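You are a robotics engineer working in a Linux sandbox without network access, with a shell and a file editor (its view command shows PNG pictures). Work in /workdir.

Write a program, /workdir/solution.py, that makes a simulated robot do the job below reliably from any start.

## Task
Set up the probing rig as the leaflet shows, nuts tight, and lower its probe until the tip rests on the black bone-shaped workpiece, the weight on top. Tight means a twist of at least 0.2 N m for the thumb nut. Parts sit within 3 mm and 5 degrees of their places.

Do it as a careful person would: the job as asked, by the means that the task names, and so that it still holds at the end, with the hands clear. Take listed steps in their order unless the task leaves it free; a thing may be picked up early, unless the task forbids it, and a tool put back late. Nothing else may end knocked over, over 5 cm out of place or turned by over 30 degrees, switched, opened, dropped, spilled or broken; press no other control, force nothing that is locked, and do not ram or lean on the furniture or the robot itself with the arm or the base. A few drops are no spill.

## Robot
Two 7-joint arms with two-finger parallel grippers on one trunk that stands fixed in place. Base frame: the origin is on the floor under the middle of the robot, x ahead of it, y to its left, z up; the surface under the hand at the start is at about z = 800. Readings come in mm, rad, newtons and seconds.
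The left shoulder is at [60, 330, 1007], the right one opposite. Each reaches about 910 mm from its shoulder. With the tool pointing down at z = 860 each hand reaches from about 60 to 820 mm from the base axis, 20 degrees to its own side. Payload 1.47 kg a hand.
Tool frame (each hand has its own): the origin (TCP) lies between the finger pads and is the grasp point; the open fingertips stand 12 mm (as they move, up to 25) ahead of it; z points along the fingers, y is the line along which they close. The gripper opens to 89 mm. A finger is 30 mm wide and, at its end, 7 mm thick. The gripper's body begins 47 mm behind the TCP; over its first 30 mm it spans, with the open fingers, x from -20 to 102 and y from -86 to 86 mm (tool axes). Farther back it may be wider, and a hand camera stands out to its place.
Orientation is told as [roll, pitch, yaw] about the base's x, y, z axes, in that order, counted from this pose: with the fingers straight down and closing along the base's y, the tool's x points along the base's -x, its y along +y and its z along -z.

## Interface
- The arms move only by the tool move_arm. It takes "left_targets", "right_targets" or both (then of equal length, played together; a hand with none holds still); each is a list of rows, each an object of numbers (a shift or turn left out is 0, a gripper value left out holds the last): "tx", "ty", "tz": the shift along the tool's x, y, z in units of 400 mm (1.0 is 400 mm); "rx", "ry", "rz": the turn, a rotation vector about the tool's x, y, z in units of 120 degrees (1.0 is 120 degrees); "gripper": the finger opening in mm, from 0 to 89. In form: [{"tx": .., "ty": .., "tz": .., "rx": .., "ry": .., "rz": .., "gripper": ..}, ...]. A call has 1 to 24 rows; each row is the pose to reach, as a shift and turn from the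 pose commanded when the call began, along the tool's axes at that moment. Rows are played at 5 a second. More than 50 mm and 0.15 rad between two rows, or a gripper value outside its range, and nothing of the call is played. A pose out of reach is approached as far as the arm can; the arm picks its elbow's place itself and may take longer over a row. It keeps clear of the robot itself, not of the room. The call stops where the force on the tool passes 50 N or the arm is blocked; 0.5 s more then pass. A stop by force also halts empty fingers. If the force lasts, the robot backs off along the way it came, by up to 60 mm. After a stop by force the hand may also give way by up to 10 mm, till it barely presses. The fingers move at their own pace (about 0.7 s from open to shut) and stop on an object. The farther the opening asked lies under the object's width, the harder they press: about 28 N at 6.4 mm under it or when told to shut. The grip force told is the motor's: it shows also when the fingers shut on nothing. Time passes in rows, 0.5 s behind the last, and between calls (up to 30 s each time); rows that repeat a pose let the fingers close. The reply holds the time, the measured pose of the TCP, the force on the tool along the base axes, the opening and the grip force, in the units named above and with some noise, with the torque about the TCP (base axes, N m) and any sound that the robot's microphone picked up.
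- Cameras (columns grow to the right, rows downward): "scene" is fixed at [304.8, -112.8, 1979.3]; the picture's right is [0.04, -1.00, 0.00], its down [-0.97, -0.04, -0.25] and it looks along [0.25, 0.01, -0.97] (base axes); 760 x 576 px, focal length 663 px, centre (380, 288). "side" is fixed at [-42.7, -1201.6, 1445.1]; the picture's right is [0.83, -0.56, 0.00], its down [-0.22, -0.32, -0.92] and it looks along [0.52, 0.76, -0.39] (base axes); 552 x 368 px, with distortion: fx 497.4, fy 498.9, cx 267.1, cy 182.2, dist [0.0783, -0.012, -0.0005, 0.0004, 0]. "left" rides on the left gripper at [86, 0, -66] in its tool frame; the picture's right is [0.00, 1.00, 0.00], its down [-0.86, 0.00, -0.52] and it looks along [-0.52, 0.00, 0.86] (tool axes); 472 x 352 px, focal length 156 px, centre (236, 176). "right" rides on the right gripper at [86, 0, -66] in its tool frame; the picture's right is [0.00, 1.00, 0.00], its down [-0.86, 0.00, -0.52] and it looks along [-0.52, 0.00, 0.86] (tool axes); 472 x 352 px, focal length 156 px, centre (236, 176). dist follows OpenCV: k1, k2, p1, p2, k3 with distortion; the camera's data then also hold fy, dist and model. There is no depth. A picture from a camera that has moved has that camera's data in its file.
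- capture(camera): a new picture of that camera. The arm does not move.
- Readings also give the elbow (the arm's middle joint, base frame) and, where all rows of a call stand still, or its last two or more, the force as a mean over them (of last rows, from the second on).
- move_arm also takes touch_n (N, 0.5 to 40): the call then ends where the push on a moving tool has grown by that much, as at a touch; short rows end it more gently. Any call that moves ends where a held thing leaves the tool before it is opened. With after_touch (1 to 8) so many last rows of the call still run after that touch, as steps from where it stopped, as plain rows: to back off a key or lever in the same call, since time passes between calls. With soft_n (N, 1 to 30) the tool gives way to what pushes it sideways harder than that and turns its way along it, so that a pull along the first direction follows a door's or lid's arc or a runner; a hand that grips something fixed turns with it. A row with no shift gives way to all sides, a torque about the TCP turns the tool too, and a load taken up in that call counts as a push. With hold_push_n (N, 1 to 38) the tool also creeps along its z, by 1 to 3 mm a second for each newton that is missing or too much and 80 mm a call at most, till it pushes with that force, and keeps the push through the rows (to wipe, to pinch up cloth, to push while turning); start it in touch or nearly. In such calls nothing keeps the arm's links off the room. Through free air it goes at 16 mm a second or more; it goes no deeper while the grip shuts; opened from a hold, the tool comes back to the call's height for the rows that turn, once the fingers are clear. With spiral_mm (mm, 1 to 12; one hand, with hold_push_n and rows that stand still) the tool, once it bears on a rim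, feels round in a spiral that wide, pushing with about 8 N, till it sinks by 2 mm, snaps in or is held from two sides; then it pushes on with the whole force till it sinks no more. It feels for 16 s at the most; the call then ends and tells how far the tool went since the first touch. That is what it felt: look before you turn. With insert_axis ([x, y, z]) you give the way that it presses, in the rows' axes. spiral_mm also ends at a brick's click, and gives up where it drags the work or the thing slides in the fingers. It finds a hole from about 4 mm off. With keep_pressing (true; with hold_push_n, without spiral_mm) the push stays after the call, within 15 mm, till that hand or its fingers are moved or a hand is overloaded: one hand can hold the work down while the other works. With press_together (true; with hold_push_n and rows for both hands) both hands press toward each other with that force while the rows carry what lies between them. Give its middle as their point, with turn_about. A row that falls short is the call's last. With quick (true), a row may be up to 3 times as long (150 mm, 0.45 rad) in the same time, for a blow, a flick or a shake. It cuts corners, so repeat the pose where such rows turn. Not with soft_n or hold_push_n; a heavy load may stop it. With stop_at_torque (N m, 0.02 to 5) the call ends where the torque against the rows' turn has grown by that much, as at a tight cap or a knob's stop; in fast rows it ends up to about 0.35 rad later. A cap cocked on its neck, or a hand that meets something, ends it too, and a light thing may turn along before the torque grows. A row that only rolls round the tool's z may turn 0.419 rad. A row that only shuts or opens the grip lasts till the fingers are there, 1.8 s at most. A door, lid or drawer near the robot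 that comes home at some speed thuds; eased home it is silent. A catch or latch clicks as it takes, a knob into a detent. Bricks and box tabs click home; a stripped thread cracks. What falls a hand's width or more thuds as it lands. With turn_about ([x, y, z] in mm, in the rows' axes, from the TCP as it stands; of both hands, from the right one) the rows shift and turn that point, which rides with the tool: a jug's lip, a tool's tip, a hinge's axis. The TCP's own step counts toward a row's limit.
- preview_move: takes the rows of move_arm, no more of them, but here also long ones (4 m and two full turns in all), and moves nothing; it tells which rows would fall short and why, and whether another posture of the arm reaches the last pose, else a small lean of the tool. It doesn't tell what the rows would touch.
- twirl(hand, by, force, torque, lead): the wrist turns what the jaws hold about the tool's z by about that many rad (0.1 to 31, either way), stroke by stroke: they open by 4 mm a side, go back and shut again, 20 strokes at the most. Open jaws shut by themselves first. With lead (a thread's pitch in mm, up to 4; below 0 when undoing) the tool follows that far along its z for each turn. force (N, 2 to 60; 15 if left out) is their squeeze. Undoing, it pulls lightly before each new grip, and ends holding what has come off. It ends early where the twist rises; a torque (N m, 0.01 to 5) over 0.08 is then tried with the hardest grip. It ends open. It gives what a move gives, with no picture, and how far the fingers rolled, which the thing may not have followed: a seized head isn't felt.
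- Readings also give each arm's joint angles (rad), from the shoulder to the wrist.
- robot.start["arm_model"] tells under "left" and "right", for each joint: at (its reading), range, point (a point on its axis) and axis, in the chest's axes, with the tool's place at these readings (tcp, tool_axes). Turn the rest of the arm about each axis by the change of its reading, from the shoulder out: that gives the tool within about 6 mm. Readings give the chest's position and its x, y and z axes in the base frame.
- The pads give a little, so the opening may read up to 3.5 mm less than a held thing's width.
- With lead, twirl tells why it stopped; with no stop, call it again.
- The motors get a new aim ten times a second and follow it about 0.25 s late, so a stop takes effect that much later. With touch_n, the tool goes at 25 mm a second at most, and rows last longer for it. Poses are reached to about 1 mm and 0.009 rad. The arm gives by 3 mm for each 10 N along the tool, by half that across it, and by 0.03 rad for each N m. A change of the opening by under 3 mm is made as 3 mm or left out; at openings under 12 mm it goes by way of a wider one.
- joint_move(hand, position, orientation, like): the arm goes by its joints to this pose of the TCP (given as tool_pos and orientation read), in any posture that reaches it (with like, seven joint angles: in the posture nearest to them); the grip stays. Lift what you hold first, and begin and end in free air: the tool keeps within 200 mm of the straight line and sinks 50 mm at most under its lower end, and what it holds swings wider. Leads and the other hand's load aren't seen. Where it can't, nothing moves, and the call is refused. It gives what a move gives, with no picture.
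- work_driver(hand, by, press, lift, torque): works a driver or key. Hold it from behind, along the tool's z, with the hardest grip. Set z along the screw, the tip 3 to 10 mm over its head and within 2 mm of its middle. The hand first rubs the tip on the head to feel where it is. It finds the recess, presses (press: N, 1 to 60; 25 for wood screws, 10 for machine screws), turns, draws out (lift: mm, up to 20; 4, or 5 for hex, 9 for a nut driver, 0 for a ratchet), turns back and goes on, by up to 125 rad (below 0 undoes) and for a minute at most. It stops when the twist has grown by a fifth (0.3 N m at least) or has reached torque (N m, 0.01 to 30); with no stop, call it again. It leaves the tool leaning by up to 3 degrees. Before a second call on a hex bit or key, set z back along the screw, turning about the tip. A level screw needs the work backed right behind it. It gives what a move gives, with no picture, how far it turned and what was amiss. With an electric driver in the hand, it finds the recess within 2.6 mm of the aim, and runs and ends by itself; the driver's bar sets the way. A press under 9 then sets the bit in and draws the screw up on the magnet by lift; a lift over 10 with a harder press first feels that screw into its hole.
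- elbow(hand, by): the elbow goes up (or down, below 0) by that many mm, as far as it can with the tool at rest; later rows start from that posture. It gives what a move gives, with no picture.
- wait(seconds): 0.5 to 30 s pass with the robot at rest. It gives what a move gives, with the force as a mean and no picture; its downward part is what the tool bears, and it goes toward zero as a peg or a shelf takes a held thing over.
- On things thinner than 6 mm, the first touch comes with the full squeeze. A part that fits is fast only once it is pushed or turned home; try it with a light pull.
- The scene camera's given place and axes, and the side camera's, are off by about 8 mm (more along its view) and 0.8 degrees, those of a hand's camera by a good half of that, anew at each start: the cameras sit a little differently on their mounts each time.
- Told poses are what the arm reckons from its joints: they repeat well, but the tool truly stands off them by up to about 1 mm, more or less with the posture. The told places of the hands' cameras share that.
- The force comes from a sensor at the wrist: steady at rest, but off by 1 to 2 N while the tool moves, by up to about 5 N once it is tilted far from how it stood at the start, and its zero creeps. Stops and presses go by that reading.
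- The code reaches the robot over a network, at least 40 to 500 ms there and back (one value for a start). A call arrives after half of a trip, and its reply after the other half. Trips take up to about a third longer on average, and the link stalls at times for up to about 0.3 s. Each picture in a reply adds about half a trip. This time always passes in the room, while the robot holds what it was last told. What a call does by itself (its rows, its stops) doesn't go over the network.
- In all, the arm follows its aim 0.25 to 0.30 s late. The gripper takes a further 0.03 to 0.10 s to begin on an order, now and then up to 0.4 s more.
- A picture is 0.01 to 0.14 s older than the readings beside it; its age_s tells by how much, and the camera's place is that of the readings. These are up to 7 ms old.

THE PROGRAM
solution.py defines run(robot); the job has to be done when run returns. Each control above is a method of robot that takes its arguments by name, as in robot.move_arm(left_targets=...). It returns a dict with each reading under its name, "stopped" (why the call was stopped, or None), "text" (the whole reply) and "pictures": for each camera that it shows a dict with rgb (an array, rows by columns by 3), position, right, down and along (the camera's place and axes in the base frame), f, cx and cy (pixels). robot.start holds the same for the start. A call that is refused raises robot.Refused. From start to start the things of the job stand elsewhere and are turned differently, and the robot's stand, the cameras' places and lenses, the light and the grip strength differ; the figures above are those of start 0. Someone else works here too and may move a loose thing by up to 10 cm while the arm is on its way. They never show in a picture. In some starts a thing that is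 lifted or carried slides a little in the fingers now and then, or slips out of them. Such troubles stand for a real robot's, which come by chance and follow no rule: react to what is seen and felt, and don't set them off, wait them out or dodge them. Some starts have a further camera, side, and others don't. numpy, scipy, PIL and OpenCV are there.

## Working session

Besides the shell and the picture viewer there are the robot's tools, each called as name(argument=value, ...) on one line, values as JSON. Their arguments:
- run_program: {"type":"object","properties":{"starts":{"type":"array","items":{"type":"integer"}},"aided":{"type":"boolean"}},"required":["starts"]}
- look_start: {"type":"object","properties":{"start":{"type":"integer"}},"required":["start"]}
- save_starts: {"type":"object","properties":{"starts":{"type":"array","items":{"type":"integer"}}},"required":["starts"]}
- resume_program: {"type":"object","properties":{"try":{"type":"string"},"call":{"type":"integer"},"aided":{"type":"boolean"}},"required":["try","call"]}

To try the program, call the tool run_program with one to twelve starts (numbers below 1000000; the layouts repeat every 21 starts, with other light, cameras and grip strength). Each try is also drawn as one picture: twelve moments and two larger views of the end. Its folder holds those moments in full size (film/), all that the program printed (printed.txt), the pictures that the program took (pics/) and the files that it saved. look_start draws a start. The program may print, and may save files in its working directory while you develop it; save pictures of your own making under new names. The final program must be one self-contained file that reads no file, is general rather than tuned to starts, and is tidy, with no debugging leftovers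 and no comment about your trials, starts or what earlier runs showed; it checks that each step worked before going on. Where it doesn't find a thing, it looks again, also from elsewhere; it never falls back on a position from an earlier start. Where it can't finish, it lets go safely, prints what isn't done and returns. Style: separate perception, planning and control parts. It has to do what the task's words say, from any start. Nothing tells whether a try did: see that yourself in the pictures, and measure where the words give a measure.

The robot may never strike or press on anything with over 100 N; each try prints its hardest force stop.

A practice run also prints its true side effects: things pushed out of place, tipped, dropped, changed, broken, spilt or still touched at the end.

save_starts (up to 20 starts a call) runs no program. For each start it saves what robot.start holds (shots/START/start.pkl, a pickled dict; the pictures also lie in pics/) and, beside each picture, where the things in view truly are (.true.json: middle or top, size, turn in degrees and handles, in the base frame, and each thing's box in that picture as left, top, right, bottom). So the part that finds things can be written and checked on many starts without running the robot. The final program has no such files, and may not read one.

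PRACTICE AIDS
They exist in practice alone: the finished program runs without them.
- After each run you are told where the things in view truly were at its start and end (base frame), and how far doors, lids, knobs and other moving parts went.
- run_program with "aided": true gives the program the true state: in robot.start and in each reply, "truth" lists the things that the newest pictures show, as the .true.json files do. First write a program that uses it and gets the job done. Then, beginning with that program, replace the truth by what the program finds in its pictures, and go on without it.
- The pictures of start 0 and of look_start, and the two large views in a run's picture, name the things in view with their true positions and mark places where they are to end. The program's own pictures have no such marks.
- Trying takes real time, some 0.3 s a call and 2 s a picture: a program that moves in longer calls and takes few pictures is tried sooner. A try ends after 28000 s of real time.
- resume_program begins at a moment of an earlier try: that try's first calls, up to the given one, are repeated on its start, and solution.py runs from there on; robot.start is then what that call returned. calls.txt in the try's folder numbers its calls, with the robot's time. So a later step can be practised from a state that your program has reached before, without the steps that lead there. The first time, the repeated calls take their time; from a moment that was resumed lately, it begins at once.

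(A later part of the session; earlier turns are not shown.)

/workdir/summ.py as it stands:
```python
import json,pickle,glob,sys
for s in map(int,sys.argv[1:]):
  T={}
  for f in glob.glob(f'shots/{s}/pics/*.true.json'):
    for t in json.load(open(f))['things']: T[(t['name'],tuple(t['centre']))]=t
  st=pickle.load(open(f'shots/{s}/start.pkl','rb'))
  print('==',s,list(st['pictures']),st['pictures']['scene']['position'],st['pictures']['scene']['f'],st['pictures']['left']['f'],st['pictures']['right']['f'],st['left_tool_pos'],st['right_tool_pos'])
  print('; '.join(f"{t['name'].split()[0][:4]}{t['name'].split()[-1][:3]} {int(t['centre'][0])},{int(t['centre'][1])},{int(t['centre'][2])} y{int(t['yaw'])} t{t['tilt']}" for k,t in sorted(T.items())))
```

```bash
cd /workdir && cat src/e_control.py src/f_job.py; cat dev/epi.py
```

```text
# ======================================================================================================================
# Control
# ======================================================================================================================


class Hand:
    """One arm with its gripper and camera."""

    def __init__(self, robot, name):
        self.robot, self.name, self.reply = robot, name, robot.start
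        self.arm = Arm(robot.start, name)
        self.aim = self.tool
        self.mount = inverse(self.tool) @ told_camera(robot.start["pictures"][name])
        self.seat = np.eye(4)
        self.load = None
        self.rest = pose([300.0, np.sign(self.arm.shoulder[1]) * 480.0, 1080.0], tool_rotation(0.0))

    def read(self, quantity):
        return np.array(self.reply[f"{self.name}_{quantity}"], float)

    @property
    def tool(self):
        return pose(self.read("tool_pos"), rotation_from_reading(self.read("orientation")))

    @property
    def joints(self):
        return self.read("joint angles")

    @property
    def opening(self):
        return float(self.read("width"))

    @property
    def load_skin(self):
        return apply(self.load.pose, self.load.shape.skin[::3]) if self.load else ()

    def call(self, control, aim, **arguments):
        """Makes a call and keeps track of the commanded pose; tells why the call stopped early, if it did."""
        try:
            self.reply = getattr(self.robot, control)(**arguments)
        except self.robot.Refused as refusal:
            raise Setback(f"{control} was refused: {refusal}") from refusal
        stopped = self.reply["stopped"]
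        distance, angle = gap(aim, self.tool)
        self.aim = self.tool if stopped or distance > 2.5 or angle > 0.025 else aim
        return stopped

    def play(self, poses, openings=None, **options):
        rows = []
        for k, step in enumerate(inverse(self.aim) @ np.array(poses)):
            values = np.r_[step[:3, 3] / 400.0, turn_vector(step[:3, :3]) / np.radians(120.0)]
            rows.append(dict(zip(("tx", "ty", "tz", "rx", "ry", "rz"), values.tolist())))
            if openings is not None:
                rows[-1]["gripper"] = float(openings[k])
        return self.call("move_arm", poses[-1], **{f"{self.name}_targets": rows}, **options)

    def line(self, target, step=25.0, **options):
        """Moves straight to a pose, in rows of about `step` mm."""
        distance, angle = gap(self.aim, target)
        count = int(np.clip(np.ceil(max(distance / step, angle / 0.1)), 1, 24))
        return self.play(between(self.aim, target, np.arange(1, count + 1) / count), **options)

    def feel(self, target, force=4.0, step=2.0, **options):
        """Moves straight to a pose until something resists; tells whether something did."""
        legs = int(gap(self.aim, target)[0] // (24 * step)) + 1
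        return any(self.line(leg, step, touch_n=force, **options)
                   for leg in between(self.aim, target, np.arange(1, legs + 1) / legs))

    def glide(self, target):
        """Moves straight to a pose through what should be free air."""
        if self.feel(target, 8.0, 5.0):
            raise Setback("the hand met something on its way")

    def grip(self, opening):
        self.play([self.aim] * 2, [opening] * 2)

    def wait(self, seconds=0.5):
        self.call("wait", self.aim, seconds=seconds)

    def travel(self, terrain, tool, joints):
        """Goes through free air to a pose in the given posture."""
        route = plan_route(self.arm, terrain, self.joints, joints, self.opening, self.load_skin)
        if route is None:
            raise Setback("there is no clear way for the arm")
        for posture, target in zip(route, [*self.arm.forward(np.array(route))[0][:-1], tool]):
            stopped = self.call("joint_move", target, hand=self.name, position=target[:3, 3].tolist(),
                                orientation=reading_from_rotation(target[:3, :3]).tolist(), like=posture.tolist())
            if stopped:
                raise Setback(f"the arm stopped on its way: {stopped}")

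    def hover(self, terrain, stance, height):
        """Travels to a place at least so far over a stance."""
        self.travel(terrain, *plan_perch(self.arm, terrain, stance.tool, stance.joints, height, self.opening, self.load_skin))

    def rise(self, terrain, height):
        """Goes straight up by `height`, and on until the arm is free to travel."""
        start, joints = self.aim, self.joints
        self.feel(raised(start, height), 20.0, 5.0)
        perch = plan_perch(self.arm, terrain, start, joints, height, self.opening, self.load_skin)[0]
        if gap(self.aim, perch)[0] > 3.0:
            self.feel(perch, 20.0, 5.0)

    def park(self, terrain):
        if gap(self.tool, self.rest)[0] > 20.0:
            self.travel(terrain, self.rest, self.arm.solve(self.rest[None])[0][0])

    def look(self):
        self.wait()
        picture = self.robot.capture(camera=self.name)["pictures"][self.name]
        return View(picture, self.tool @ self.mount, self.seat, self.tool, self.opening)

    def look_from(self, terrain, target, vantages):
        """Views of a point from each (turn from straight ahead, distance, lean) that the arm can get to."""
        views = []
        for turned, distance, lean in vantages:
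            facing = np.arctan2(*(target - self.arm.shoulder)[1::-1]) + turned
            vantage = plan_view(self.arm, terrain, target, facing, distance, lean, self.opening, self.load_skin)
            if vantage is not None:
                self.travel(terrain, *vantage)
                views.append(self.look())
        return views

    def slide_home(self, target, stroke):
        """Lowers the load until it bottoms, feeling round for the opening where it lands on a rim."""
        down = (target[:3, :3].T @ -UP).tolist()
        for _ in range(3):
            self.feel(raised(self.aim, target[2, 3] - 2.0 - self.aim[2, 3]))
            if self.tool[2, 3] - target[2, 3] < 2.0:
                return
            self.play([self.aim] * 2, hold_push_n=10.0, spiral_mm=4.0, insert_axis=down)
            self.aim = self.tool
            if self.tool[2, 3] - target[2, 3] < 2.0:
                return
        raise Setback(f"the {self.load.shape.name} did not go home")

    def screw_down(self):
        for _ in range(4):
            self.call("twirl", self.aim, hand=self.name, by=30.0, force=15.0, torque=0.35, lead=1.25)
            if "twist" in str(self.reply["stopped"]): break


# ======================================================================================================================
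# The job
# ======================================================================================================================

BASE_VANTAGES = [(0.0, 260.0, 0.3), (-2.2, 190.0, 0.0), (-1.2, 190.0, 0.5), (0.0, 190.0, 0.0), (1.2, 190.0, 0.5),
                 (2.2, 190.0, 0.0)]
TRAY_SIGHTS = [(-110, 190), (-10, 190), (85, 190), (85, 330), (-10, 330), (-110, 330), (-110, 470), (-10, 470), (85, 470)]
PICK_SKEWS = [(0.0, 0.0, 0.0)] + [(side * angle, 0.0, 0.7 + 8.0 * angle) for side in (-1, 1)
                                  for angle in (0.05, 0.1, 0.2, 0.4, 0.6)]
NUT_SKEWS = [(0.0, 0.0, 0.0)] + [(*(angle * way), 40.0 * angle) for angle in (0.025, 0.05) for way in circle(1.0, count=8)]


class Job:
    """Carries out the leaflet's steps, one hand at a time."""

    def __init__(self, robot):
        self.robot = robot
        self.hands = [Hand(robot, "left"), Hand(robot, "right")]
        self.arms = [hand.arm for hand in self.hands]
        self.world = None

    def take_turn(self, hand):
        """Gets the other hand out of the way."""
        for other in self.hands:
            if other is not hand:
                other.park(self.world.terrain())
        return hand

    def take_bearings(self):
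        """Finds the bench, the base, the true seats of the hands' cameras, the trays and the parts."""
        for hand in self.hands:
            hand.park(Terrain(TABLE_LEVEL + 170.0, []))
        picture = self.robot.capture(camera="scene")["pictures"]["scene"]
        self.world = World(View(picture, told_camera(picture)))
        for side, hand in enumerate(self.hands):
            self.take_turn(hand)
            self.survey_side(side, hand, self.find_base(hand))
        self.world.unexplored = []

    def find_base(self, hand):
        """Looks at the base from all round, which also shows how the hand's camera sits."""
        world = self.world
        views = hand.look_from(world.terrain(), world.base[:3, 3], BASE_VANTAGES)
        first = find_print(views[0], world.base, 35.0, np.radians([-3.0, 0.0, 3.0, 177.0, 180.0, 183.0]))
        guess = pose([*first.pose[:2, 3], world.base[2, 3]], about("z", heading(first.pose)))
        fits = [first] + [find_print(view, guess, 25.0, np.zeros(1)) for view in views[1:]]
        sightings = [(hand.name, view, found) for view, found in zip(views, fits) if found.support > 0.3]
        if len(sightings) < 3:
            raise Setback("the base's pattern was not made out")
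        world.base, seats = calibrate(sightings, guess)
        hand.seat = seats[hand.name]
        for view in views:
            view.correct(hand.seat)
        return views

    def survey_side(self, side, hand, views):
        world, sign = self.world, 1 - 2 * side
        terrain = world.terrain()
        for k, (x, y) in enumerate(TRAY_SIGHTS):
            views += hand.look_from(terrain, apply(world.bench, [x, sign * y, 10.0]), [(1.0 if k % 2 else -1.0, 180.0, 0.1)])
        world.trays[side] = find_plate(TRAY, views, world.bench @ pose([*TRAY_PLACES[side], 0.0]), 70.0, 0.15)
        world.bench = find_plate(BOARD, views, world.bench, 45.0, 0.05) if side == 0 else world.bench
        points = apply(world.bench, lattice(np.arange(-200.0, 150.0, 4.0), sign * np.arange(60.0, 600.0, 4.0), [0.0]))
        points = points[world.ground().height(points) < TABLE_LEVEL + 10.0]
        for shape in TRAY_PARTS[side]:
            world.search(shape, views, points)

    def plan(self, step):
        """Chooses a part for the step, and the first move for it."""
        world = self.world
        parts = sorted((part for part in world.loose if part.shape is step.shape),
                       key=lambda part: (abs(part.pose[2, 2]) < 0.95, -part.support))
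        for part in parts:
            terrain = world.terrain(part)
            goal = Station(step.shape, world.goal(step), self.arms, terrain, step.stroke + 8.0, RELEASE_GAP)
            spots = functools.cache(lambda: free_spots(world.bench, terrain, self.arms, part.centre, part.shape.size))
            rests = functools.cache(lambda lying: rest_stations(part.shape, spots(), self.arms, terrain, lying))
            for skews in (PICK_SKEWS[:1], PICK_SKEWS):
                source = Station(part.shape, part.pose, self.arms, terrain, 40.0, PICK_GAP, skews)
                move = plan_transfer(source, goal, rests)
                if move:
                    return part, move, move.target is goal
        raise Setback(f"there is no way to take the {step.shape.name}")

    def pick(self, hand, part, move):
        world = self.world
        width = move.source.grasps.widths[move.grasp]
        relative = inverse(part.pose) @ move.pick.tool
        over = apply(part.pose, part.shape.skin)[:, 2].max() + 6.0 - apply(move.pick.tool, hand_skin(round(width))[0])[:, 2].min()
        hand.grip(width + PICK_GAP)
        hand.hover(world.terrain(), move.pick, over + 35.0)
        views = [hand.look()]
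        if world.gone(views) or not world.follow_part(part, views):
            raise Setback("something has moved")
        hand.glide(raised(part.pose @ relative, over))
        views.append(hand.look())
        if not world.follow_part(part, views):
            raise Setback("something has moved")
        tool = part.pose @ relative
        hand.glide(raised(tool, over))
        if hand.feel(tool) and hand.tool[2, 3] - tool[2, 3] > 2.5:
            raise Setback("the fingers met something")
        slip = (inverse(hand.tool) @ tool)[:3, 3] * [1.0, 0.0, 1.0]
        hand.grip(0.0)
        if not width - 5.0 < hand.opening < width + 3.0:
            raise Setback("the fingers did not close on the part")
        hand.load = Part(part.shape, shifted(inverse(move.source.grasps.tools[move.grasp]), slip))
        world.loose.remove(part)
        hand.rise(world.terrain(), 50.0 if tilt(part.pose) < 0.1 and part.shape is PROBE else 20.0)

    def let_go(self, hand, top):
        """Opens the fingers and takes them up past the height `top`."""
        hand.grip(hand.opening + 2.5 + RELEASE_GAP)
        hand.load = None
        over = top + 6.0 - apply(hand.tool, hand_skin(round(hand.opening))[0])[:, 2].min()
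        hand.glide(raised(hand.aim, over))

    def put_down(self, hand, move):
        world, shape = self.world, hand.load.shape
        hand.hover(world.terrain(), move.place, 30.0)
        hand.load = fit_load(hand.load, hand.look())
        tool = move.place.part @ inverse(hand.load.pose)
        hand.glide(raised(tool, 6.0))
        hand.feel(raised(tool, -3.0), 2.5, 1.5)
        part = Part(shape, settled(shape, hand.tool @ hand.load.pose, world.ground()))
        world.loose.append(part)
        self.let_go(hand, apply(part.pose, shape.skin)[:, 2].max())
        hand.rise(world.terrain(), 20.0)

    def mount(self, hand, move, step):
        world = self.world
        turned = inverse(move.target.frame) @ move.place.part
        hand.hover(world.terrain(), move.place, step.stroke + 35.0)
        views = []
        for height in (6.0, 3.0):
            views.append(hand.look())
            hand.load = fit_load(hand.load, views[-1])
            if not world.follow_base(views, hand.load):
                raise Setback("the base has moved")
            world.follow_mates(step, views, hand.load)
            tool = world.goal(step) @ turned @ inverse(hand.load.pose)
            hand.glide(raised(tool, step.stroke + height))
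        if step.shape is NUT:
            hand.feel(raised(tool, step.stroke - 6.0))
            hand.screw_down()
        else:
            hand.slide_home(tool, step.stroke)
        self.let_go(hand, apply(world.base, step.place)[2] + step.shape.height)
        world.mounted[step] = inverse(world.base) @ world.goal(step)
        views = [hand.look()]
        hand.rise(world.terrain(), 35.0)
        views.append(hand.look())
        world.follow_base(views)
        found = world.fit_mounted(step, world.goal(step), views, leeway(1.0, 1.5, 0.02, 0.02))
        world.mounted[step] = inverse(world.base) @ found.pose

    def do(self, step):
        while step not in self.world.mounted:
            part, move, direct = self.plan(step)
            hand = self.take_turn(self.hands[move.arm])
            self.pick(hand, part, move)
            if direct:
                self.mount(hand, move, step)
            else:
                self.put_down(hand, move)

    def retire(self):
        for hand in self.hands:
            hand.park(self.world.terrain())


def run(robot):
    job = Job(robot)
    try:
        job.take_bearings()
        for step in STEPS:
            job.do(step)
        job.retire()
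    except Setback as setback:
        print(f"Not done: {setback}")
import pickle,time,traceback,os,sys,json
np.set_printoptions(precision=2,suppress=True,linewidth=220)
_real_run = run
_SH={s.name:s for s in (DOWEL,ROUND,BALL,COLUMN,NUT,BUSH,PROBE,WEIGHT,BONE,BOW,BRIDGE)}
_NM={'locating dowel':DOWEL,'bone-shaped workpiece':BONE,'bowed workpiece':BOW,'round workpiece':ROUND,'datum ball':BALL,'bridge column':COLUMN,'probe bridge':BRIDGE,'guide bush':BUSH,'plunger probe':PROBE,'probe weight':WEIGHT}
_ALL=list(STUDS)+STEPS
def run(robot):
    logf=open('log.txt','w'); D=dict(n=0,t=0,truth=None,pic=0,cpu=time.process_time(),depth=0); os.makedirs('dbg',exist_ok=True)
    def log(*a): print(f"[{D['n']} {D['t']:.0f}s c{time.process_time()-D['cpu']:.0f}]",*a,file=logf,flush=True)
    G=globals(); G['_log']=log
    cfg=json.load(open('/workdir/cfg.json')) if os.path.exists('/workdir/cfg.json') else {}
    state=None
    if robot.start['t']>1 and cfg.get('resume'):
        state=pickle.load(open(cfg['resume'],'rb')); D['n']=state['n']
    start=dict(state['start']) if state else robot.start
    if state: start.update({k:v for k,v in robot.start.items() if k not in('pictures','arm_model')})
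    class Rec:
        Refused=robot.Refused
        def __getattr__(s,name):
            def f(**k):
                D['n']+=1
                try: r=getattr(robot,name)(**k)
                except robot.Refused as e: log('REFUSED',name,e); raise
                if name=='capture':
                    D['pic']+=1; D['truth']=r.get('truth'); D['rgb']=r['pictures'][k['camera']]
                else: D['t']=r['t']
                return r
            return f
    Rec.start=start
    _call=Hand.call
    def call(self,control,aim,**k):
        st=_call(self,control,aim,**k); T=self.tool; r=self.reply
        o={a:(np.round(b,2) if a!='hand' else b) for a,b in k.items() if 'targets' not in a and a not in('position','orientation','like','hand','seconds')}
        rows=k.get(self.name+'_targets')
        log(self.name[0],control[:5],len(rows) if rows else '',*[f'{a}={b}' for a,b in o.items()],'at',T[:3,3].round(1),'err',(T[:3,3]-aim[:3,3]).round(1),(turn_vector(T[:3,:3]@aim[:3,:3].T)*1000).round(0),'F',self.read('contact_force').round(1),f'w{self.opening:.1f}',('STOP '+str(st).split('hand):')[-1].split(';')[0].replace('the force on the tool changed by as much as was asked','touch')) if st else '',('\n      '+' | '.join(l for l in r['text'].split('\n') if not l.startswith(('t:','left_','right_','chest')))[:900]+f" torque {self.read('wrist_torque')}") if control=='twirl' or 'spiral_mm' in k or 'sound' in r['text'] or 'heard' in r['text'] else '')
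        return st
    Hand.call=call
    _look=Hand.look
    def look(self):
        v=_look(self); v.n=D['n']; v.rgb=D['rgb']['rgb']; v.truth=D['truth']
        pickle.dump(dict(picture=D['rgb'],told=v.told,seat=self.seat,tool=v.tool,opening=v.opening,truth=D['truth'],load=self.load and (self.load.shape.name,self.load.pose),world=snap_world(D['job'].world)),open(f"dbg/v{D['n']:04d}.pkl",'wb'))
        return v
    Hand.look=look
    def terr(shape,P):
        if not D['truth']: return ''
        if shape in(BASE_PRINT,):
            T=[t for t in D['truth'] if 'base' in t['name']]
            return f"TRUTH {(P[:2,3]-T[0]['centre'][:2]).round(1)} yaw {np.degrees(heading(P)):.2f}/{T[0]['yaw']}" if T else ''
        T=[t for t in D['truth'] if _NM.get(t['name']) is shape]
        if not T: return ''
        c=apply(P,[0,0,shape.height/2]) if shape.round else apply(P,shape.anchor)
        t=min(T,key=lambda t:np.linalg.norm(c-t['centre'])); return f"TRUTH {(c-t['centre']).round(1)} tilt {np.degrees(tilt(P)):.1f}/{t['tilt']}"
    _fit=fit
    def fit_(shape,frame,views,*a,**k):
        f=_fit(shape,frame,views,*a,**k); who=sys._getframe(1).f_code.co_name
        if who=='refit_resting': who=sys._getframe(2).f_code.co_name
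        if who not in('refine','find_candidates','find_plate') and (who!='gone' or f.support<.3 and f.seen>60):
            log('  fit',who,shape.name[:6],f'sup {f.support:.2f} seen {f.seen:.0f}','moved',(apply(f.pose,shape.anchor)-apply(frame,shape.anchor)).round(1),(turn_vector(f.pose[:3,:3]@frame[:3,:3].T)*1000).round(0),terr(shape,f.pose))
        return f
    G['fit']=fit_
    def snap_world(w):
        return dict(base=w.base,bench=w.bench,trays=list(w.trays),loose=[(p.shape.name,p.pose,p.support) for p in w.loose],mounted={_ALL.index(s):P for s,P in w.mounted.items()},unexplored=w.unexplored,extra={k:v for k,v in vars(w).items() if k not in('base','bench','trays','loose','mounted','unexplored') and isinstance(v,(int,float,np.ndarray))})
    _do=Job.do
    def do(self,step):
        if step in self.world.mounted: return _do(self,step)
        i=STEPS.index(step); log('=== STEP',i,step.shape.name)
        pickle.dump(dict(n=D['n'],start={k:v for k,v in start.items() if k!='truth'},world=snap_world(self.world),hands=[(h.seat,h.mount,h.aim) for h in self.hands]),open(f'dbg/step{i:02d}.pkl','wb'))
        if i>cfg.get('last',99): raise SystemExit
        if not cfg.get('skip'): return _do(self,step)
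        try: return _do(self,step)
        except Setback:
            for h in self.hands:
                if h.load: self.let_go(h,h.tool[2,3]+20); h.rise(self.world.terrain(),30.); self.world.mounted[step]=pose(step.place)
    Job.do=do
    _plan=Job.plan
    def plan(self,step):
        r=_plan(self,step); part,m,direct=r[:3]; L=lambda T:np.degrees(np.arccos(-T[2,2]))*np.sign(T[2,0]+1e-3)
        log('PLAN',part.shape.name,part.centre.round(0),f'tilt {np.degrees(tilt(part.pose)):.0f} sup {part.support:.2f}','LR'[m.arm],f'cost {m.cost:.1f} grasp {m.source.grasps.costs[m.grasp]:.2f} lean {L(m.pick.tool):.0f}>{L(m.place.tool):.0f}','direct' if direct else ('via',m.target.frame[:3,3].round(0),round(np.degrees(tilt(m.target.frame)))))
        return r
    Job.plan=plan
    _tb=Job.take_bearings
    def tb(self):
        D['job']=self
        if not state:
            _tb(self); log('FOUND',*[f'{p.shape.name[:4]} {p.centre.round(0)} {p.support:.2f};' for p in self.world.loose]); return
        s=state['world']; w=self.world=World.__new__(World); w.base,w.bench,w.trays,w.unexplored=s['base'],s['bench'],s['trays'],s['unexplored']; vars(w).update(s['extra'])
        w.loose=[Part(_SH[n],P,u) for n,P,u in s['loose']]; w.mounted={_ALL[i]:P for i,P in s['mounted'].items()}
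        for h,(seat,mount,aim) in zip(self.hands,state['hands']): h.seat,h.mount,h.aim=seat,mount,aim
    Job.take_bearings=tb
    _si=Setback.__init__
    def si(self,*a): log('SETBACK',*a); _si(self,*a)
    Setback.__init__=si
    try: _real_run(Rec())
    except SystemExit: pass
    except Exception: traceback.print_exc(); traceback.print_exc(file=logf)
    log('END')
```

```bash
cd /workdir && cat dev/exp.py | head -120; ls dev runs; cat lg.py; cat dev/r1.py
```

```text
import pickle
np.set_printoptions(precision=3,suppress=True,linewidth=220)
def run(robot):
    st=pickle.load(open('/workdir/runs/010_start3/dbg/step12.pkl','rb')); start=dict(st['start']); start.update({k:v for k,v in robot.start.items() if k not in('pictures','arm_model')})
    class Rec:
        Refused=robot.Refused
        def __getattr__(s,n): return getattr(robot,n)
    Rec.start=start
    h=Hand(Rec(),'right'); print(h.joints,h.tool[:3,3],h.tool[:3,2])
    C=pose([445.4,39.8,937.0],tool_rotation(heading(h.tool)))
    def rep(tag,r): print(tag,'j7 %.2f'%h.joints[6],'w%.1f'%h.opening,'g%.1f'%h.read('grasp_force'),'F',h.read('contact_force'),'T',h.read('wrist_torque'),h.tool[:3,3].round(1),str(r)[20:90] if r else '', 'HEARD'+h.reply['text'].split('heard')[1][:20] if 'heard' in h.reply['text'] else '')
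    def roll(a,step=.3,**k):
        n=max(1,int(np.ceil(abs(a)/step))); return h.play(h.aim@pose(np.zeros(3),about('z',np.arange(1,n+1)*a/n)),**k)

    def reset(z,j=-2.,w=38):
        h.aim=h.tool; h.line(pose([445.3,39.4,948.],h.aim[:3,:3])); h.grip(w); roll(-h.joints[6]+j,.4); h.line(pose([445.3,39.4,z],h.aim[:3,:3]))
    def mean(tag,n=6,a=.25,**k):
        v=[]
        for i in range(n):
            r=h.play(list(h.aim@pose(np.zeros(3),about('z',np.arange(1,3)*a/2))),**k); v.append((h.read('wrist_torque')[2],h.read('contact_force')[2],h.tool[2,3],h.joints[6]))
            if 'heard' in h.reply['text'] or r: print(h.reply['text'].split('heard')[-1][:30],r)
        v=np.array(v).T; print(tag,'g%.1f w%.1f'%(h.read('grasp_force'),h.opening),v[0].round(2),v[1].round(0)[[0,-1]],v[2].round(1)[[0,-1]],v[3][[0,-1]].round(2))
    def undo():
        reset(930.,0.); h.grip(0); mean('  undo',12,-.012); mean('  redo',6,.05)
    h.line(C)

    for k in range(2): reset(930.); h.grip(0); roll(4.); h.grip(38)
    reset(930.,0.); h.grip(0); roll(-.5); h.grip(38)
    p=38.
    reset(948.,w=0); h.feel(raised(h.aim,-10),5.); h.play([h.aim]*10,hold_push_n=p); rep('push',None)
    mean('p%.0f'%p,16,.05,hold_push_n=p); mean('back',8,-.04,hold_push_n=p)
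    for t in (.25,.3,.35):
        reset(948.,w=0); h.feel(raised(h.aim,-10),5.); j=h.joints[6]
        h.play([h.aim]*10,hold_push_n=p)
        try: r=roll(3.,.15,hold_push_n=p,stop_at_torque=t); rep('hold %.2f turned %.2f'%(t,h.joints[6]-j),r)
        except Setback as e: print(e)
    for t in (.3,.35):
        reset(948.,w=0); h.feel(raised(h.aim,-10),5.); j=h.joints[6]; h.aim=h.tool; h.line(raised(h.aim,-13.),2.); rep('pos',None)
        r=roll(3.,.15,stop_at_torque=t); rep('pos %.2f turned %.2f'%(t,h.joints[6]-j),r)
    reset(948.,w=0)
dev:
__pycache__
ba.py
bench.py
bot.py
data.py
dv.py
epi.py
epi_rec.py
exp.py
exp_head.py
exp_head2.py
kin.py
l1.py
l2.py
m1.py
o1.txt
o2.txt
p1.py
r1.py
r2.py
rig.py
t1.py
t1b.py
t2.py
t3.py
t4.py
t5.py
t6.py
t7.py
t8.py
vw.py

runs:
003_start0
004_start0
005_start21
005_start24
005_start27
006_start21
007_start42
007_start49
008_start64
008_start66
008_start67
008_start68
008_start69
008_start71
008_start73
008_start77
008_start78
008_start79
008_start81
008_start83
009_start0
010_start0
010_start1
010_start3
010_start5
011_start1
012_start3
013_start3
014_start3
015_start3
016_start3
017_start3
018_start3
import sys,glob,re
def err(l):
    m=re.search(r'TRUTH \[([^\]]*)\]',l)
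    return max(abs(float(x)) for x in m.group(1).split()) if m else 0
for d in sorted(glob.glob(f'runs/{sys.argv[1]}*')):
    print('#####',d); L=open(d+'/log.txt').read().split('\n'); mode=sys.argv[2] if len(sys.argv)>2 else 's'
    if mode in('s','S'):
        out=''
        for l in L:
            n=l[1:].split(' ')[0]
            if '=== STEP' in l: out+='\n'+l.split('STEP')[1][:9]+f'@{n}'
            elif 'PLAN' in l: out+=' '+re.sub(r'.*tilt (\d+) sup \S+ (\w) cost (\S+) grasp \S+ lean (\S+) (.{3}).*',r'[t\1 \2\3 \4 \5]',l).replace(' 0>0 dir','').replace(' dir','').replace('t0 ','')
            elif 'SETBACK' in l: out+=f' !{n} '+l.split('SETBACK')[1][:70]
            elif 'spiral' in l: out+=f' spiral@{n}'
            elif 'NOTE' in l: out+=f' {n}:'+l.split('NOTE')[1][:90]
            elif 'Error' in l: out+=' '+l[:100]
            elif ' END' in l: out+='\n'+l
            elif mode=='S' and ' fit ' in l and err(l)>2.5: out+=f" {l.split()[4][:9]}@{n}e{err(l):.0f}"
        print(out[1:])
    else:
        a,b=int(sys.argv[2]),int(sys.argv[3]); on=False
        for l in L:
            if l.startswith('['): on=a<=int(l[1:].split(' ')[0])<=b
            if on and ' wait ' not in l and not('joint' in l and 'STOP' not in l and len(sys.argv)<5): print(re.sub(r' +',' ',re.sub(r'^\[(\d+) \S+ \S+\]',r'\1',l)).replace('[ ','[').replace(' ]',']').replace('touch_n=','t').replace('move_','m').replace('. ',' ').replace('.]',']')[:260])
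from dv import *
class R: pass
def mkjob(run,i):
    st=pickle.load(open(f'{rd(run)}/dbg/step{i:02d}.pkl','rb')); r=R(); r.start=st['start']; j=Job(r); j.world=mkworld(st['world']); return j
if __name__=='__main__':
  for run,i in (('010_start1',4),('010_start3',13),('010_start5',4),('010_start5',10)):
    j=mkjob(run,i); step=STEPS[i]; part,m,direct=j.plan(step); arm=j.arms[m.arm]; w=j.world; w.loose.remove(part); T=w.terrain()
    load=apply(inverse(m.pick.tool)@m.pick.part,part.shape.skin[::3]); wd=m.source.grasps.widths[m.grasp]
    a=plan_perch(arm,T,m.pick.tool,m.pick.joints,20,wd,load); b=plan_perch(arm,T,m.place.tool,m.place.joints,step.stroke+35,wd,load)
    route=plan_route(arm,T,a[1],b[1],wd,load); print(run,i,m.arm,a[1],a[0][:3,3])
    for p,q in itertools.pairwise([a[1]]+route):
        P=arm.forward(np.linspace(p,q,30))[0][:,:3,3]; d=P-P[0]; u=unit(d[-1]); dev=np.linalg.norm(d-np.outer(np.clip(d@u,0,np.linalg.norm(d[-1])),u),axis=1).max()
        print('   ',q,P[-1],'dev %.0f sink %.0f'%(dev,min(P[0,2],P[-1,2])-P[:,2].min()))
```

```bash
cd /workdir && python3 summ.py $(seq 0 20) 2>&1 | cut -c1-420 | head -120; tail -40 runs/018*/log.txt | cut -c1-330
```

```text
== 0 ['scene', 'right', 'left', 'side'] [ 304.8 -112.8 1979.3] 663.3 156.2 156.2 [378.9, 99.8, 1180.3] [351.6, -172.7, 1128.4]
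bonewor 770,358,819 y-160 t6; bowewor 728,185,819 y-90 t0; bridcol 677,-310,842 y-73 t0; bridcol 691,-393,842 y-2 t0; datubal 587,118,828 y52 t0; guidbus 571,-255,819 y51 t0; locadow 568,432,821 y144 t0; locadow 633,290,827 y109 t0; locadow 640,416,821 y18 t0; locadow 646,145,827 y92 t0; locadow 740,285,827 y156 t0; plunpro 670,-510,821 y-10 t90; probbri 739,-326,822 y-88 t0; probwei 545,-487,807 y52 t0; probbas 553,
== 1 ['scene', 'right', 'left', 'side'] [ 653.6  196.4 1981.4] 649.7 156.2 156.2 [337.1, 199.1, 1166.7] [372.3, -121.8, 1139.8]
bonewor 668,462,819 y-121 t8; bowewor 628,285,819 y-90 t0; bridcol 403,-319,811 y92 t90; bridcol 588,-366,842 y-37 t0; datubal 485,519,828 y108 t0; guidbus 576,-130,818 y-98 t0; locadow 434,301,806 y90 t90; locadow 473,367,827 y26 t0; locadow 490,475,827 y-90 t0; locadow 521,502,827 y-16 t0; locadow 566,339,827 y-117 t0; plunpro 516,-120,830 y154 t95; probbri 635,-235,822 y-90 t0; probwei 525,-388,811 y47 t10; probba
== 2 ['scene', 'right', 'left', 'side'] [ 181.2 -281.4 2310.6] 791.3 156.2 156.2 [362.5, 150.4, 1201.7] [340.7, -192.4, 1169.9]
bonewor 670,394,819 y-180 t0; bowewor 723,122,819 y142 t13; bridcol 572,-376,842 y-156 t0; bridcol 658,-286,842 y51 t0; datubal 631,320,834 y77 t0; guidbus 569,-286,818 y159 t0; locadow 541,301,821 y-41 t0; locadow 568,245,827 y-73 t0; locadow 682,285,827 y-65 t0; locadow 732,211,827 y-163 t0; locadow 732,277,827 y-46 t0; plunpro 616,-215,827 y-103 t90; probbri 735,-335,822 y-90 t0; probwei 564,-468,813 y-22 t0; prob
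== 3 ['scene', 'right', 'left', 'side'] [ 230.2 -177.2 1969.9] 654.8 156.2 156.2 [341.7, 192.1, 1175.5] [352.1, -171.3, 1160.6]
bonewor 642,465,818 y-168 t9; bowewor 631,216,819 y67 t0; bridcol 545,-219,842 y25 t0; bridcol 714,-131,836 y-25 t0; datubal 717,193,834 y51 t0; guidbus 625,-374,818 y-93 t0; locadow 563,365,827 y-73 t0; locadow 576,317,827 y-88 t0; locadow 645,379,827 y11 t0; locadow 674,318,827 y-72 t0; locadow 707,318,827 y-42 t0; plunpro 609,-216,879 y-90 t1; probbri 685,-285,822 y-90 t0; probwei 498,-410,812 y114 t12; probbas 54
== 4 ['scene', 'right', 'left', 'side'] [ 535.9  144.9 2018.4] 612.4 156.2 156.2 [333.1, 207.1, 1162.7] [378.2, -100.8, 1107.3]
bonewor 650,517,819 y93 t0; bowewor 546,307,819 y91 t0; bridcol 539,-251,817 y-144 t90; bridcol 541,-369,811 y-5 t90; datubal 443,530,828 y8 t0; guidbus 578,-33,813 y101 t0; locadow 433,267,806 y109 t90; locadow 444,368,821 y17 t0; locadow 457,488,827 y34 t0; locadow 540,491,827 y79 t0; locadow 671,318,821 y107 t0; plunpro 533,-173,824 y-35 t78; probbri 635,-185,822 y-90 t0; probwei 464,-303,813 y-114 t0; probbas 483
== 5 ['scene', 'right', 'left', 'side'] [ 609.6  321.9 2022.5] 629.6 156.2 156.2 [388.7, 251.5, 1115.5] [376.6, -107.7, 1152.0]
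bonewor 630,429,819 y-90 t0; bowewor 637,278,819 y110 t0; bridcol 422,-160,811 y-90 t90; bridcol 536,-313,842 y77 t0; datubal 476,561,811 y-176 t93; guidbus 445,-297,813 y-179 t0; locadow 444,452,821 y-81 t0; locadow 458,330,827 y27 t0; locadow 463,298,827 y-1 t0; locadow 515,331,827 y141 t0; locadow 516,207,818 y137 t50; plunpro 549,-259,827 y73 t90; probbri 641,-280,822 y81 t0; probwei 440,-373,810 y58 t9; probbas 
== 6 ['scene', 'right', 'left', 'side'] [ 359.3  -89.2 1983.6] 708.1 156.2 156.2 [373.4, 117.1, 1195.5] [352.9, -169.7, 1163.1]
bonewor 745,353,819 y151 t0; bowewor 728,185,819 y-90 t0; bridcol 513,-394,811 y90 t90; bridcol 638,-356,842 y-128 t0; datubal 516,384,811 y-87 t92; guidbus 684,-184,813 y-73 t59; locadow 534,186,806 y-96 t90; locadow 629,274,827 y46 t0; locadow 641,239,827 y158 t0; locadow 679,217,827 y35 t0; locadow 775,256,821 y-122 t0; plunpro 583,-298,827 y138 t90; probbri 735,-335,822 y-90 t0; probwei 594,-485,811 y10 t10; prob
== 7 ['scene', 'right', 'left', 'side'] [ 315.5 -199.6 2070.8] 691.5 156.2 156.2 [324.2, 631.1, 1171.8] [379.1, -572.2, 1102.1]
bonewor 830,476,817 y60 t7; bowewor 778,285,819 y-90 t0; bridcol 660,-181,842 y91 t0; bridcol 734,-321,842 y-96 t0; datubal 638,183,811 y11 t92; guidbus 697,-221,819 y-89 t0; locadow 598,464,821 y-150 t0; locadow 606,304,827 y37 t0; locadow 664,494,827 y-5 t0; locadow 670,409,827 y143 t0; locadow 734,328,827 y58 t0; plunpro 711,-68,821 y71 t90; probbri 792,-303,822 y-90 t0; probwei 729,-389,811 y105 t9; probbas 624,5
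== 8 ['scene', 'right', 'left', 'side'] [ 767.4 -243.5 1990.9] 591.5 156.2 156.2 [385.5, 70.7, 1113.1] [419.2, -302.3, 1108.8]
bonewor 621,325,819 y-24 t0; bowewor 625,120,819 y-73 t0; bridcol 576,-392,842 y26 t0; bridcol 651,-579,811 y-180 t90; datubal 540,189,834 y27 t0; guidbus 456,-403,818 y-21 t0; locadow 460,284,827 y141 t0; locadow 463,54,806 y163 t90; locadow 503,393,821 y-68 t0; locadow 581,206,827 y-145 t0; locadow 686,250,806 y90 t90; plunpro 467,-335,827 y97 t90; probbri 635,-385,822 y-90 t0; probwei 468,-488,813 y135 t0; probbas
== 9 ['scene', 'right', 'left', 'side'] [ 297.1   38.5 2036.8] 725.3 156.2 156.2 [338.5, 618.0, 1109.4] [373.0, -118.2, 1180.8]
bonewor 772,456,818 y-92 t12; bowewor 728,285,819 y-90 t0; bridcol 637,-235,842 y-2 t0; bridcol 681,-329,842 y40 t0; datubal 709,518,828 y90 t0; guidbus 630,-352,818 y-133 t0; locadow 616,332,827 y-100 t0; locadow 620,519,821 y16 t0; locadow 643,474,827 y-123 t0; locadow 644,354,827 y-90 t0; locadow 772,275,821 y85 t0; plunpro 647,-117,832 y-139 t100; probbri 731,-258,822 y92 t0; probwei 551,-384,811 y152 t11; probba
== 10 ['scene', 'right', 'left', 'side'] [ 271.6 -268.7 1987. ] 676.1 156.2 156.2 [370.9, 128.1, 1181.2] [333.1, -206.2, 1151.6]
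bonewor 617,390,819 y-143 t0; bowewor 678,185,819 y-90 t0; bridcol 446,-251,811 y-92 t90; bridcol 493,-486,836 y1 t0; datubal 597,253,834 y8 t0; guidbus 586,-209,818 y29 t0; locadow 484,205,806 y-105 t90; locadow 506,131,827 y155 t0; locadow 508,304,827 y-71 t0; locadow 531,403,827 y3 t0; locadow 724,259,821 y-112 t0; plunpro 598,-318,827 y126 t90; probbri 685,-335,822 y-90 t0; probwei 511,-362,813 y-99 t0; probbas 5
== 11 ['scene', 'right', 'left', 'side'] [ 432.7 -100.4 2034.1] 636.4 156.2 156.2 [336.3, 200.2, 1156.0] [379.7, -95.5, 1170.9]
bonewor 606,378,819 y86 t0; bowewor 587,198,819 y-172 t0; bridcol 586,-253,842 y-84 t0; bridcol 654,-437,836 y94 t0; datubal 637,280,834 y-65 t0; guidbus 524,-318,818 y104 t0; locadow 444,214,821 y156 t0; locadow 459,465,821 y67 t0; locadow 463,334,827 y-56 t0; locadow 540,382,827 y20 t0; locadow 663,187,827 y138 t0; plunpro 419,-298,821 y12 t90; probbri 641,-270,822 y-88 t0; probwei 477,-215,813 y-148 t0; probbas 45
== 12 ['scene', 'right', 'left', 'side'] [ 586.9  -58.9 2039.4] 662.8 156.2 156.2 [365.3, 142.5, 1169.8] [358.7, -157.6, 1133.5]
bonewor 643,426,819 y-59 t0; bowewor 628,235,819 y-90 t0; bridcol 535,-191,842 y176 t0; bridcol 580,-170,842 y-94 t0; datubal 512,425,834 y-64 t0; guidbus 490,-309,818 y-87 t0; locadow 481,337,827 y-91 t0; locadow 507,361,827 y-17 t0; locadow 560,203,827 y92 t0; locadow 566,310,827 y43 t0; locadow 571,401,827 y-156 t0; plunpro 588,-553,821 y-80 t90; probbri 634,-285,822 y-87 t0; probwei 518,-367,813 y-132 t0; probbas
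== 13 ['scene', 'right', 'left', 'side'] [ 312.6 -135.9 1976.7] 621.9 156.2 156.2 [414.6, 207.0, 1096.0] [370.7, -125.5, 1125.8]
bonewor 730,379,819 y-90 t0; bowewor 728,235,819 y-90 t0; bridcol 634,-165,842 y105 t0; bridcol 687,-267,842 y-21 t0; datubal 659,308,834 y98 t0; guidbus 619,-335,818 y149 t0; locadow 542,167,821 y97 t0; locadow 542,321,821 y10 t0; locadow 585,232,827 y-105 t0; locadow 618,252,827 y44 t0; locadow 776,364,821 y-89 t0; plunpro 659,-216,879 y-90 t1; probbri 735,-285,822 y-90 t0; probwei 548,-367,812 y-162 t12; probbas 5
== 14 ['scene', 'right', 'left', 'side'] [ 400.8 -122.4 1981.7] 599.8 156.2 156.2 [361.1, 152.3, 1196.0] [371.8, -122.6, 1144.8]
bonewor 730,429,819 y-90 t0; bowewor 728,285,819 y-90 t0; bridcol 511,-141,811 y91 t90; bridcol 675,-96,842 y-23 t0; datubal 581,197,819 y82 t59; guidbus 556,-275,818 y164 t0; locadow 562,511,821 y158 t0; locadow 596,396,827 y93 t0; locadow 664,512,821 y-95 t0; locadow 670,206,815 y-174 t59; locadow 721,515,821 y118 t0; plunpro 665,-276,827 y40 t90; probbri 735,-235,822 y-90 t0; probwei 655,-363,813 y-108 t0; probbas
== 15 ['scene', 'right', 'left', 'side'] [ 655.9  -63.5 2022.5] 473.8 156.2 156.2 [341.9, 191.1, 1194.5] [366.9, -137.2, 1142.5]
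bonewor 759,441,819 y-28 t0; bowewor 728,235,819 y-90 t0; bridcol 634,-265,842 y-129 t0; bridcol 689,-260,842 y-93 t0; datubal 642,383,834 y54 t0; guidbus 533,-322,813 y-92 t59; locadow 575,432,827 y144 t0; locadow 590,393,827 y-118 t0; locadow 594,342,827 y52 t0; locadow 636,333,827 y116 t0; locadow 669,180,827 y4 t0; plunpro 654,-199,827 y138 t90; probbri 735,-285,822 y-90 t0; probwei 558,-230,813 y161 t0; probbas 
== 16 ['scene', 'right', 'left', 'side'] [ 290.7 -134.  1985.1] 625.2 156.2 156.2 [366.9, 135.2, 1120.4] [355.5, -599.9, 1104.1]
bonewor 756,382,819 y-106 t0; bowewor 728,185,819 y-90 t0; bridcol 541,-299,836 y-8 t0; bridcol 557,-228,842 y45 t0; datubal 570,415,828 y176 t0; guidbus 524,-380,814 y90 t90; locadow 559,244,827 y-136 t0; locadow 616,387,827 y-125 t0; locadow 644,340,827 y33 t0; locadow 661,387,827 y-77 t0; locadow 760,119,821 y-37 t0; plunpro 667,-332,827 y143 t90; probbri 735,-335,822 y-90 t0; probwei 590,-435,813 y-90 t0; probbas
== 17 ['scene', 'right', 'left', 'side'] [ 624.8  -49.7 2044.6] 673.8 156.2 156.2 [417.1, 201.1, 1139.6] [368.8, -132.1, 1139.9]
bonewor 645,465,818 y24 t8; bowewor 668,236,819 y-92 t0; bridcol 580,-160,842 y-167 t0; bridcol 604,-359,842 y-18 t0; datubal 529,460,834 y99 t0; guidbus 494,-383,813 y163 t0; locadow 506,200,827 y-35 t0; locadow 564,166,821 y93 t0; locadow 596,304,827 y99 t0; locadow 665,330,827 y160 t0; locadow 726,303,821 y-91 t0; plunpro 608,-297,827 y-35 t90; probbri 685,-285,822 y-90 t0; probwei 604,-435,811 y-118 t11; probbas 
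== 18 ['scene', 'right', 'left', 'side'] [ 632.   -68.8 2012.9] 609.1 156.2 156.2 [361.0, 151.3, 1095.6] [367.4, -136.0, 1132.4]
bonewor 630,329,819 y-90 t0; bowewor 628,185,819 y-90 t0; bridcol 497,-295,842 y145 t0; bridcol 586,-379,842 y-106 t0; datubal 547,390,834 y61 t0; guidbus 623,-165,814 y-174 t90; locadow 464,364,827 y104 t0; locadow 470,240,827 y129 t0; locadow 493,346,827 y176 t0; locadow 553,253,827 y27 t0; locadow 604,419,821 y164 t0; plunpro 491,-222,827 y-146 t90; probbri 631,-333,822 y-92 t0; probwei 525,-478,812 y132 t12; prob
== 19 ['scene', 'right', 'left', 'side'] [ 688.4  121.3 2025. ] 613.5 156.2 156.2 [355.8, 164.3, 1192.6] [371.2, -126.8, 1115.7]
bonewor 655,511,818 y153 t9; bowewor 696,305,819 y109 t0; bridcol 603,-178,842 y101 t0; bridcol 656,-248,842 y-178 t0; datubal 526,517,828 y-59 t0; guidbus 527,-196,818 y-6 t0; locadow 512,393,827 y-19 t0; locadow 540,384,827 y47 t0; locadow 634,378,827 y95 t0; locadow 641,406,827 y-173 t0; locadow 697,413,827 y-149 t0; plunpro 584,-295,827 y-174 t90; probbri 699,-258,822 y-89 t0; probwei 580,-368,813 y118 t0; probba
== 20 ['scene', 'right', 'left', 'side'] [ 630.6  119.7 2010.8] 542.1 156.2 156.2 [360.6, 152.5, 1171.4] [363.0, -146.3, 1163.7]
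bonewor 730,379,819 y-90 t0; bowewor 738,224,819 y103 t0; bridcol 611,-414,842 y127 t0; bridcol 698,-308,842 y142 t0; datubal 549,281,828 y-65 t0; guidbus 647,-277,818 y-69 t0; locadow 541,187,821 y77 t0; locadow 564,325,827 y156 t0; locadow 617,477,806 y-1 t90; locadow 632,189,827 y-174 t0; locadow 681,308,827 y-156 t0; plunpro 659,-216,879 y-90 t1; probbri 769,-373,815 y88 t35; probwei 545,-379,811 y-180 t10; probbtail: cannot open 'runs/018*/log.txt' for reading: No such file or directory
```

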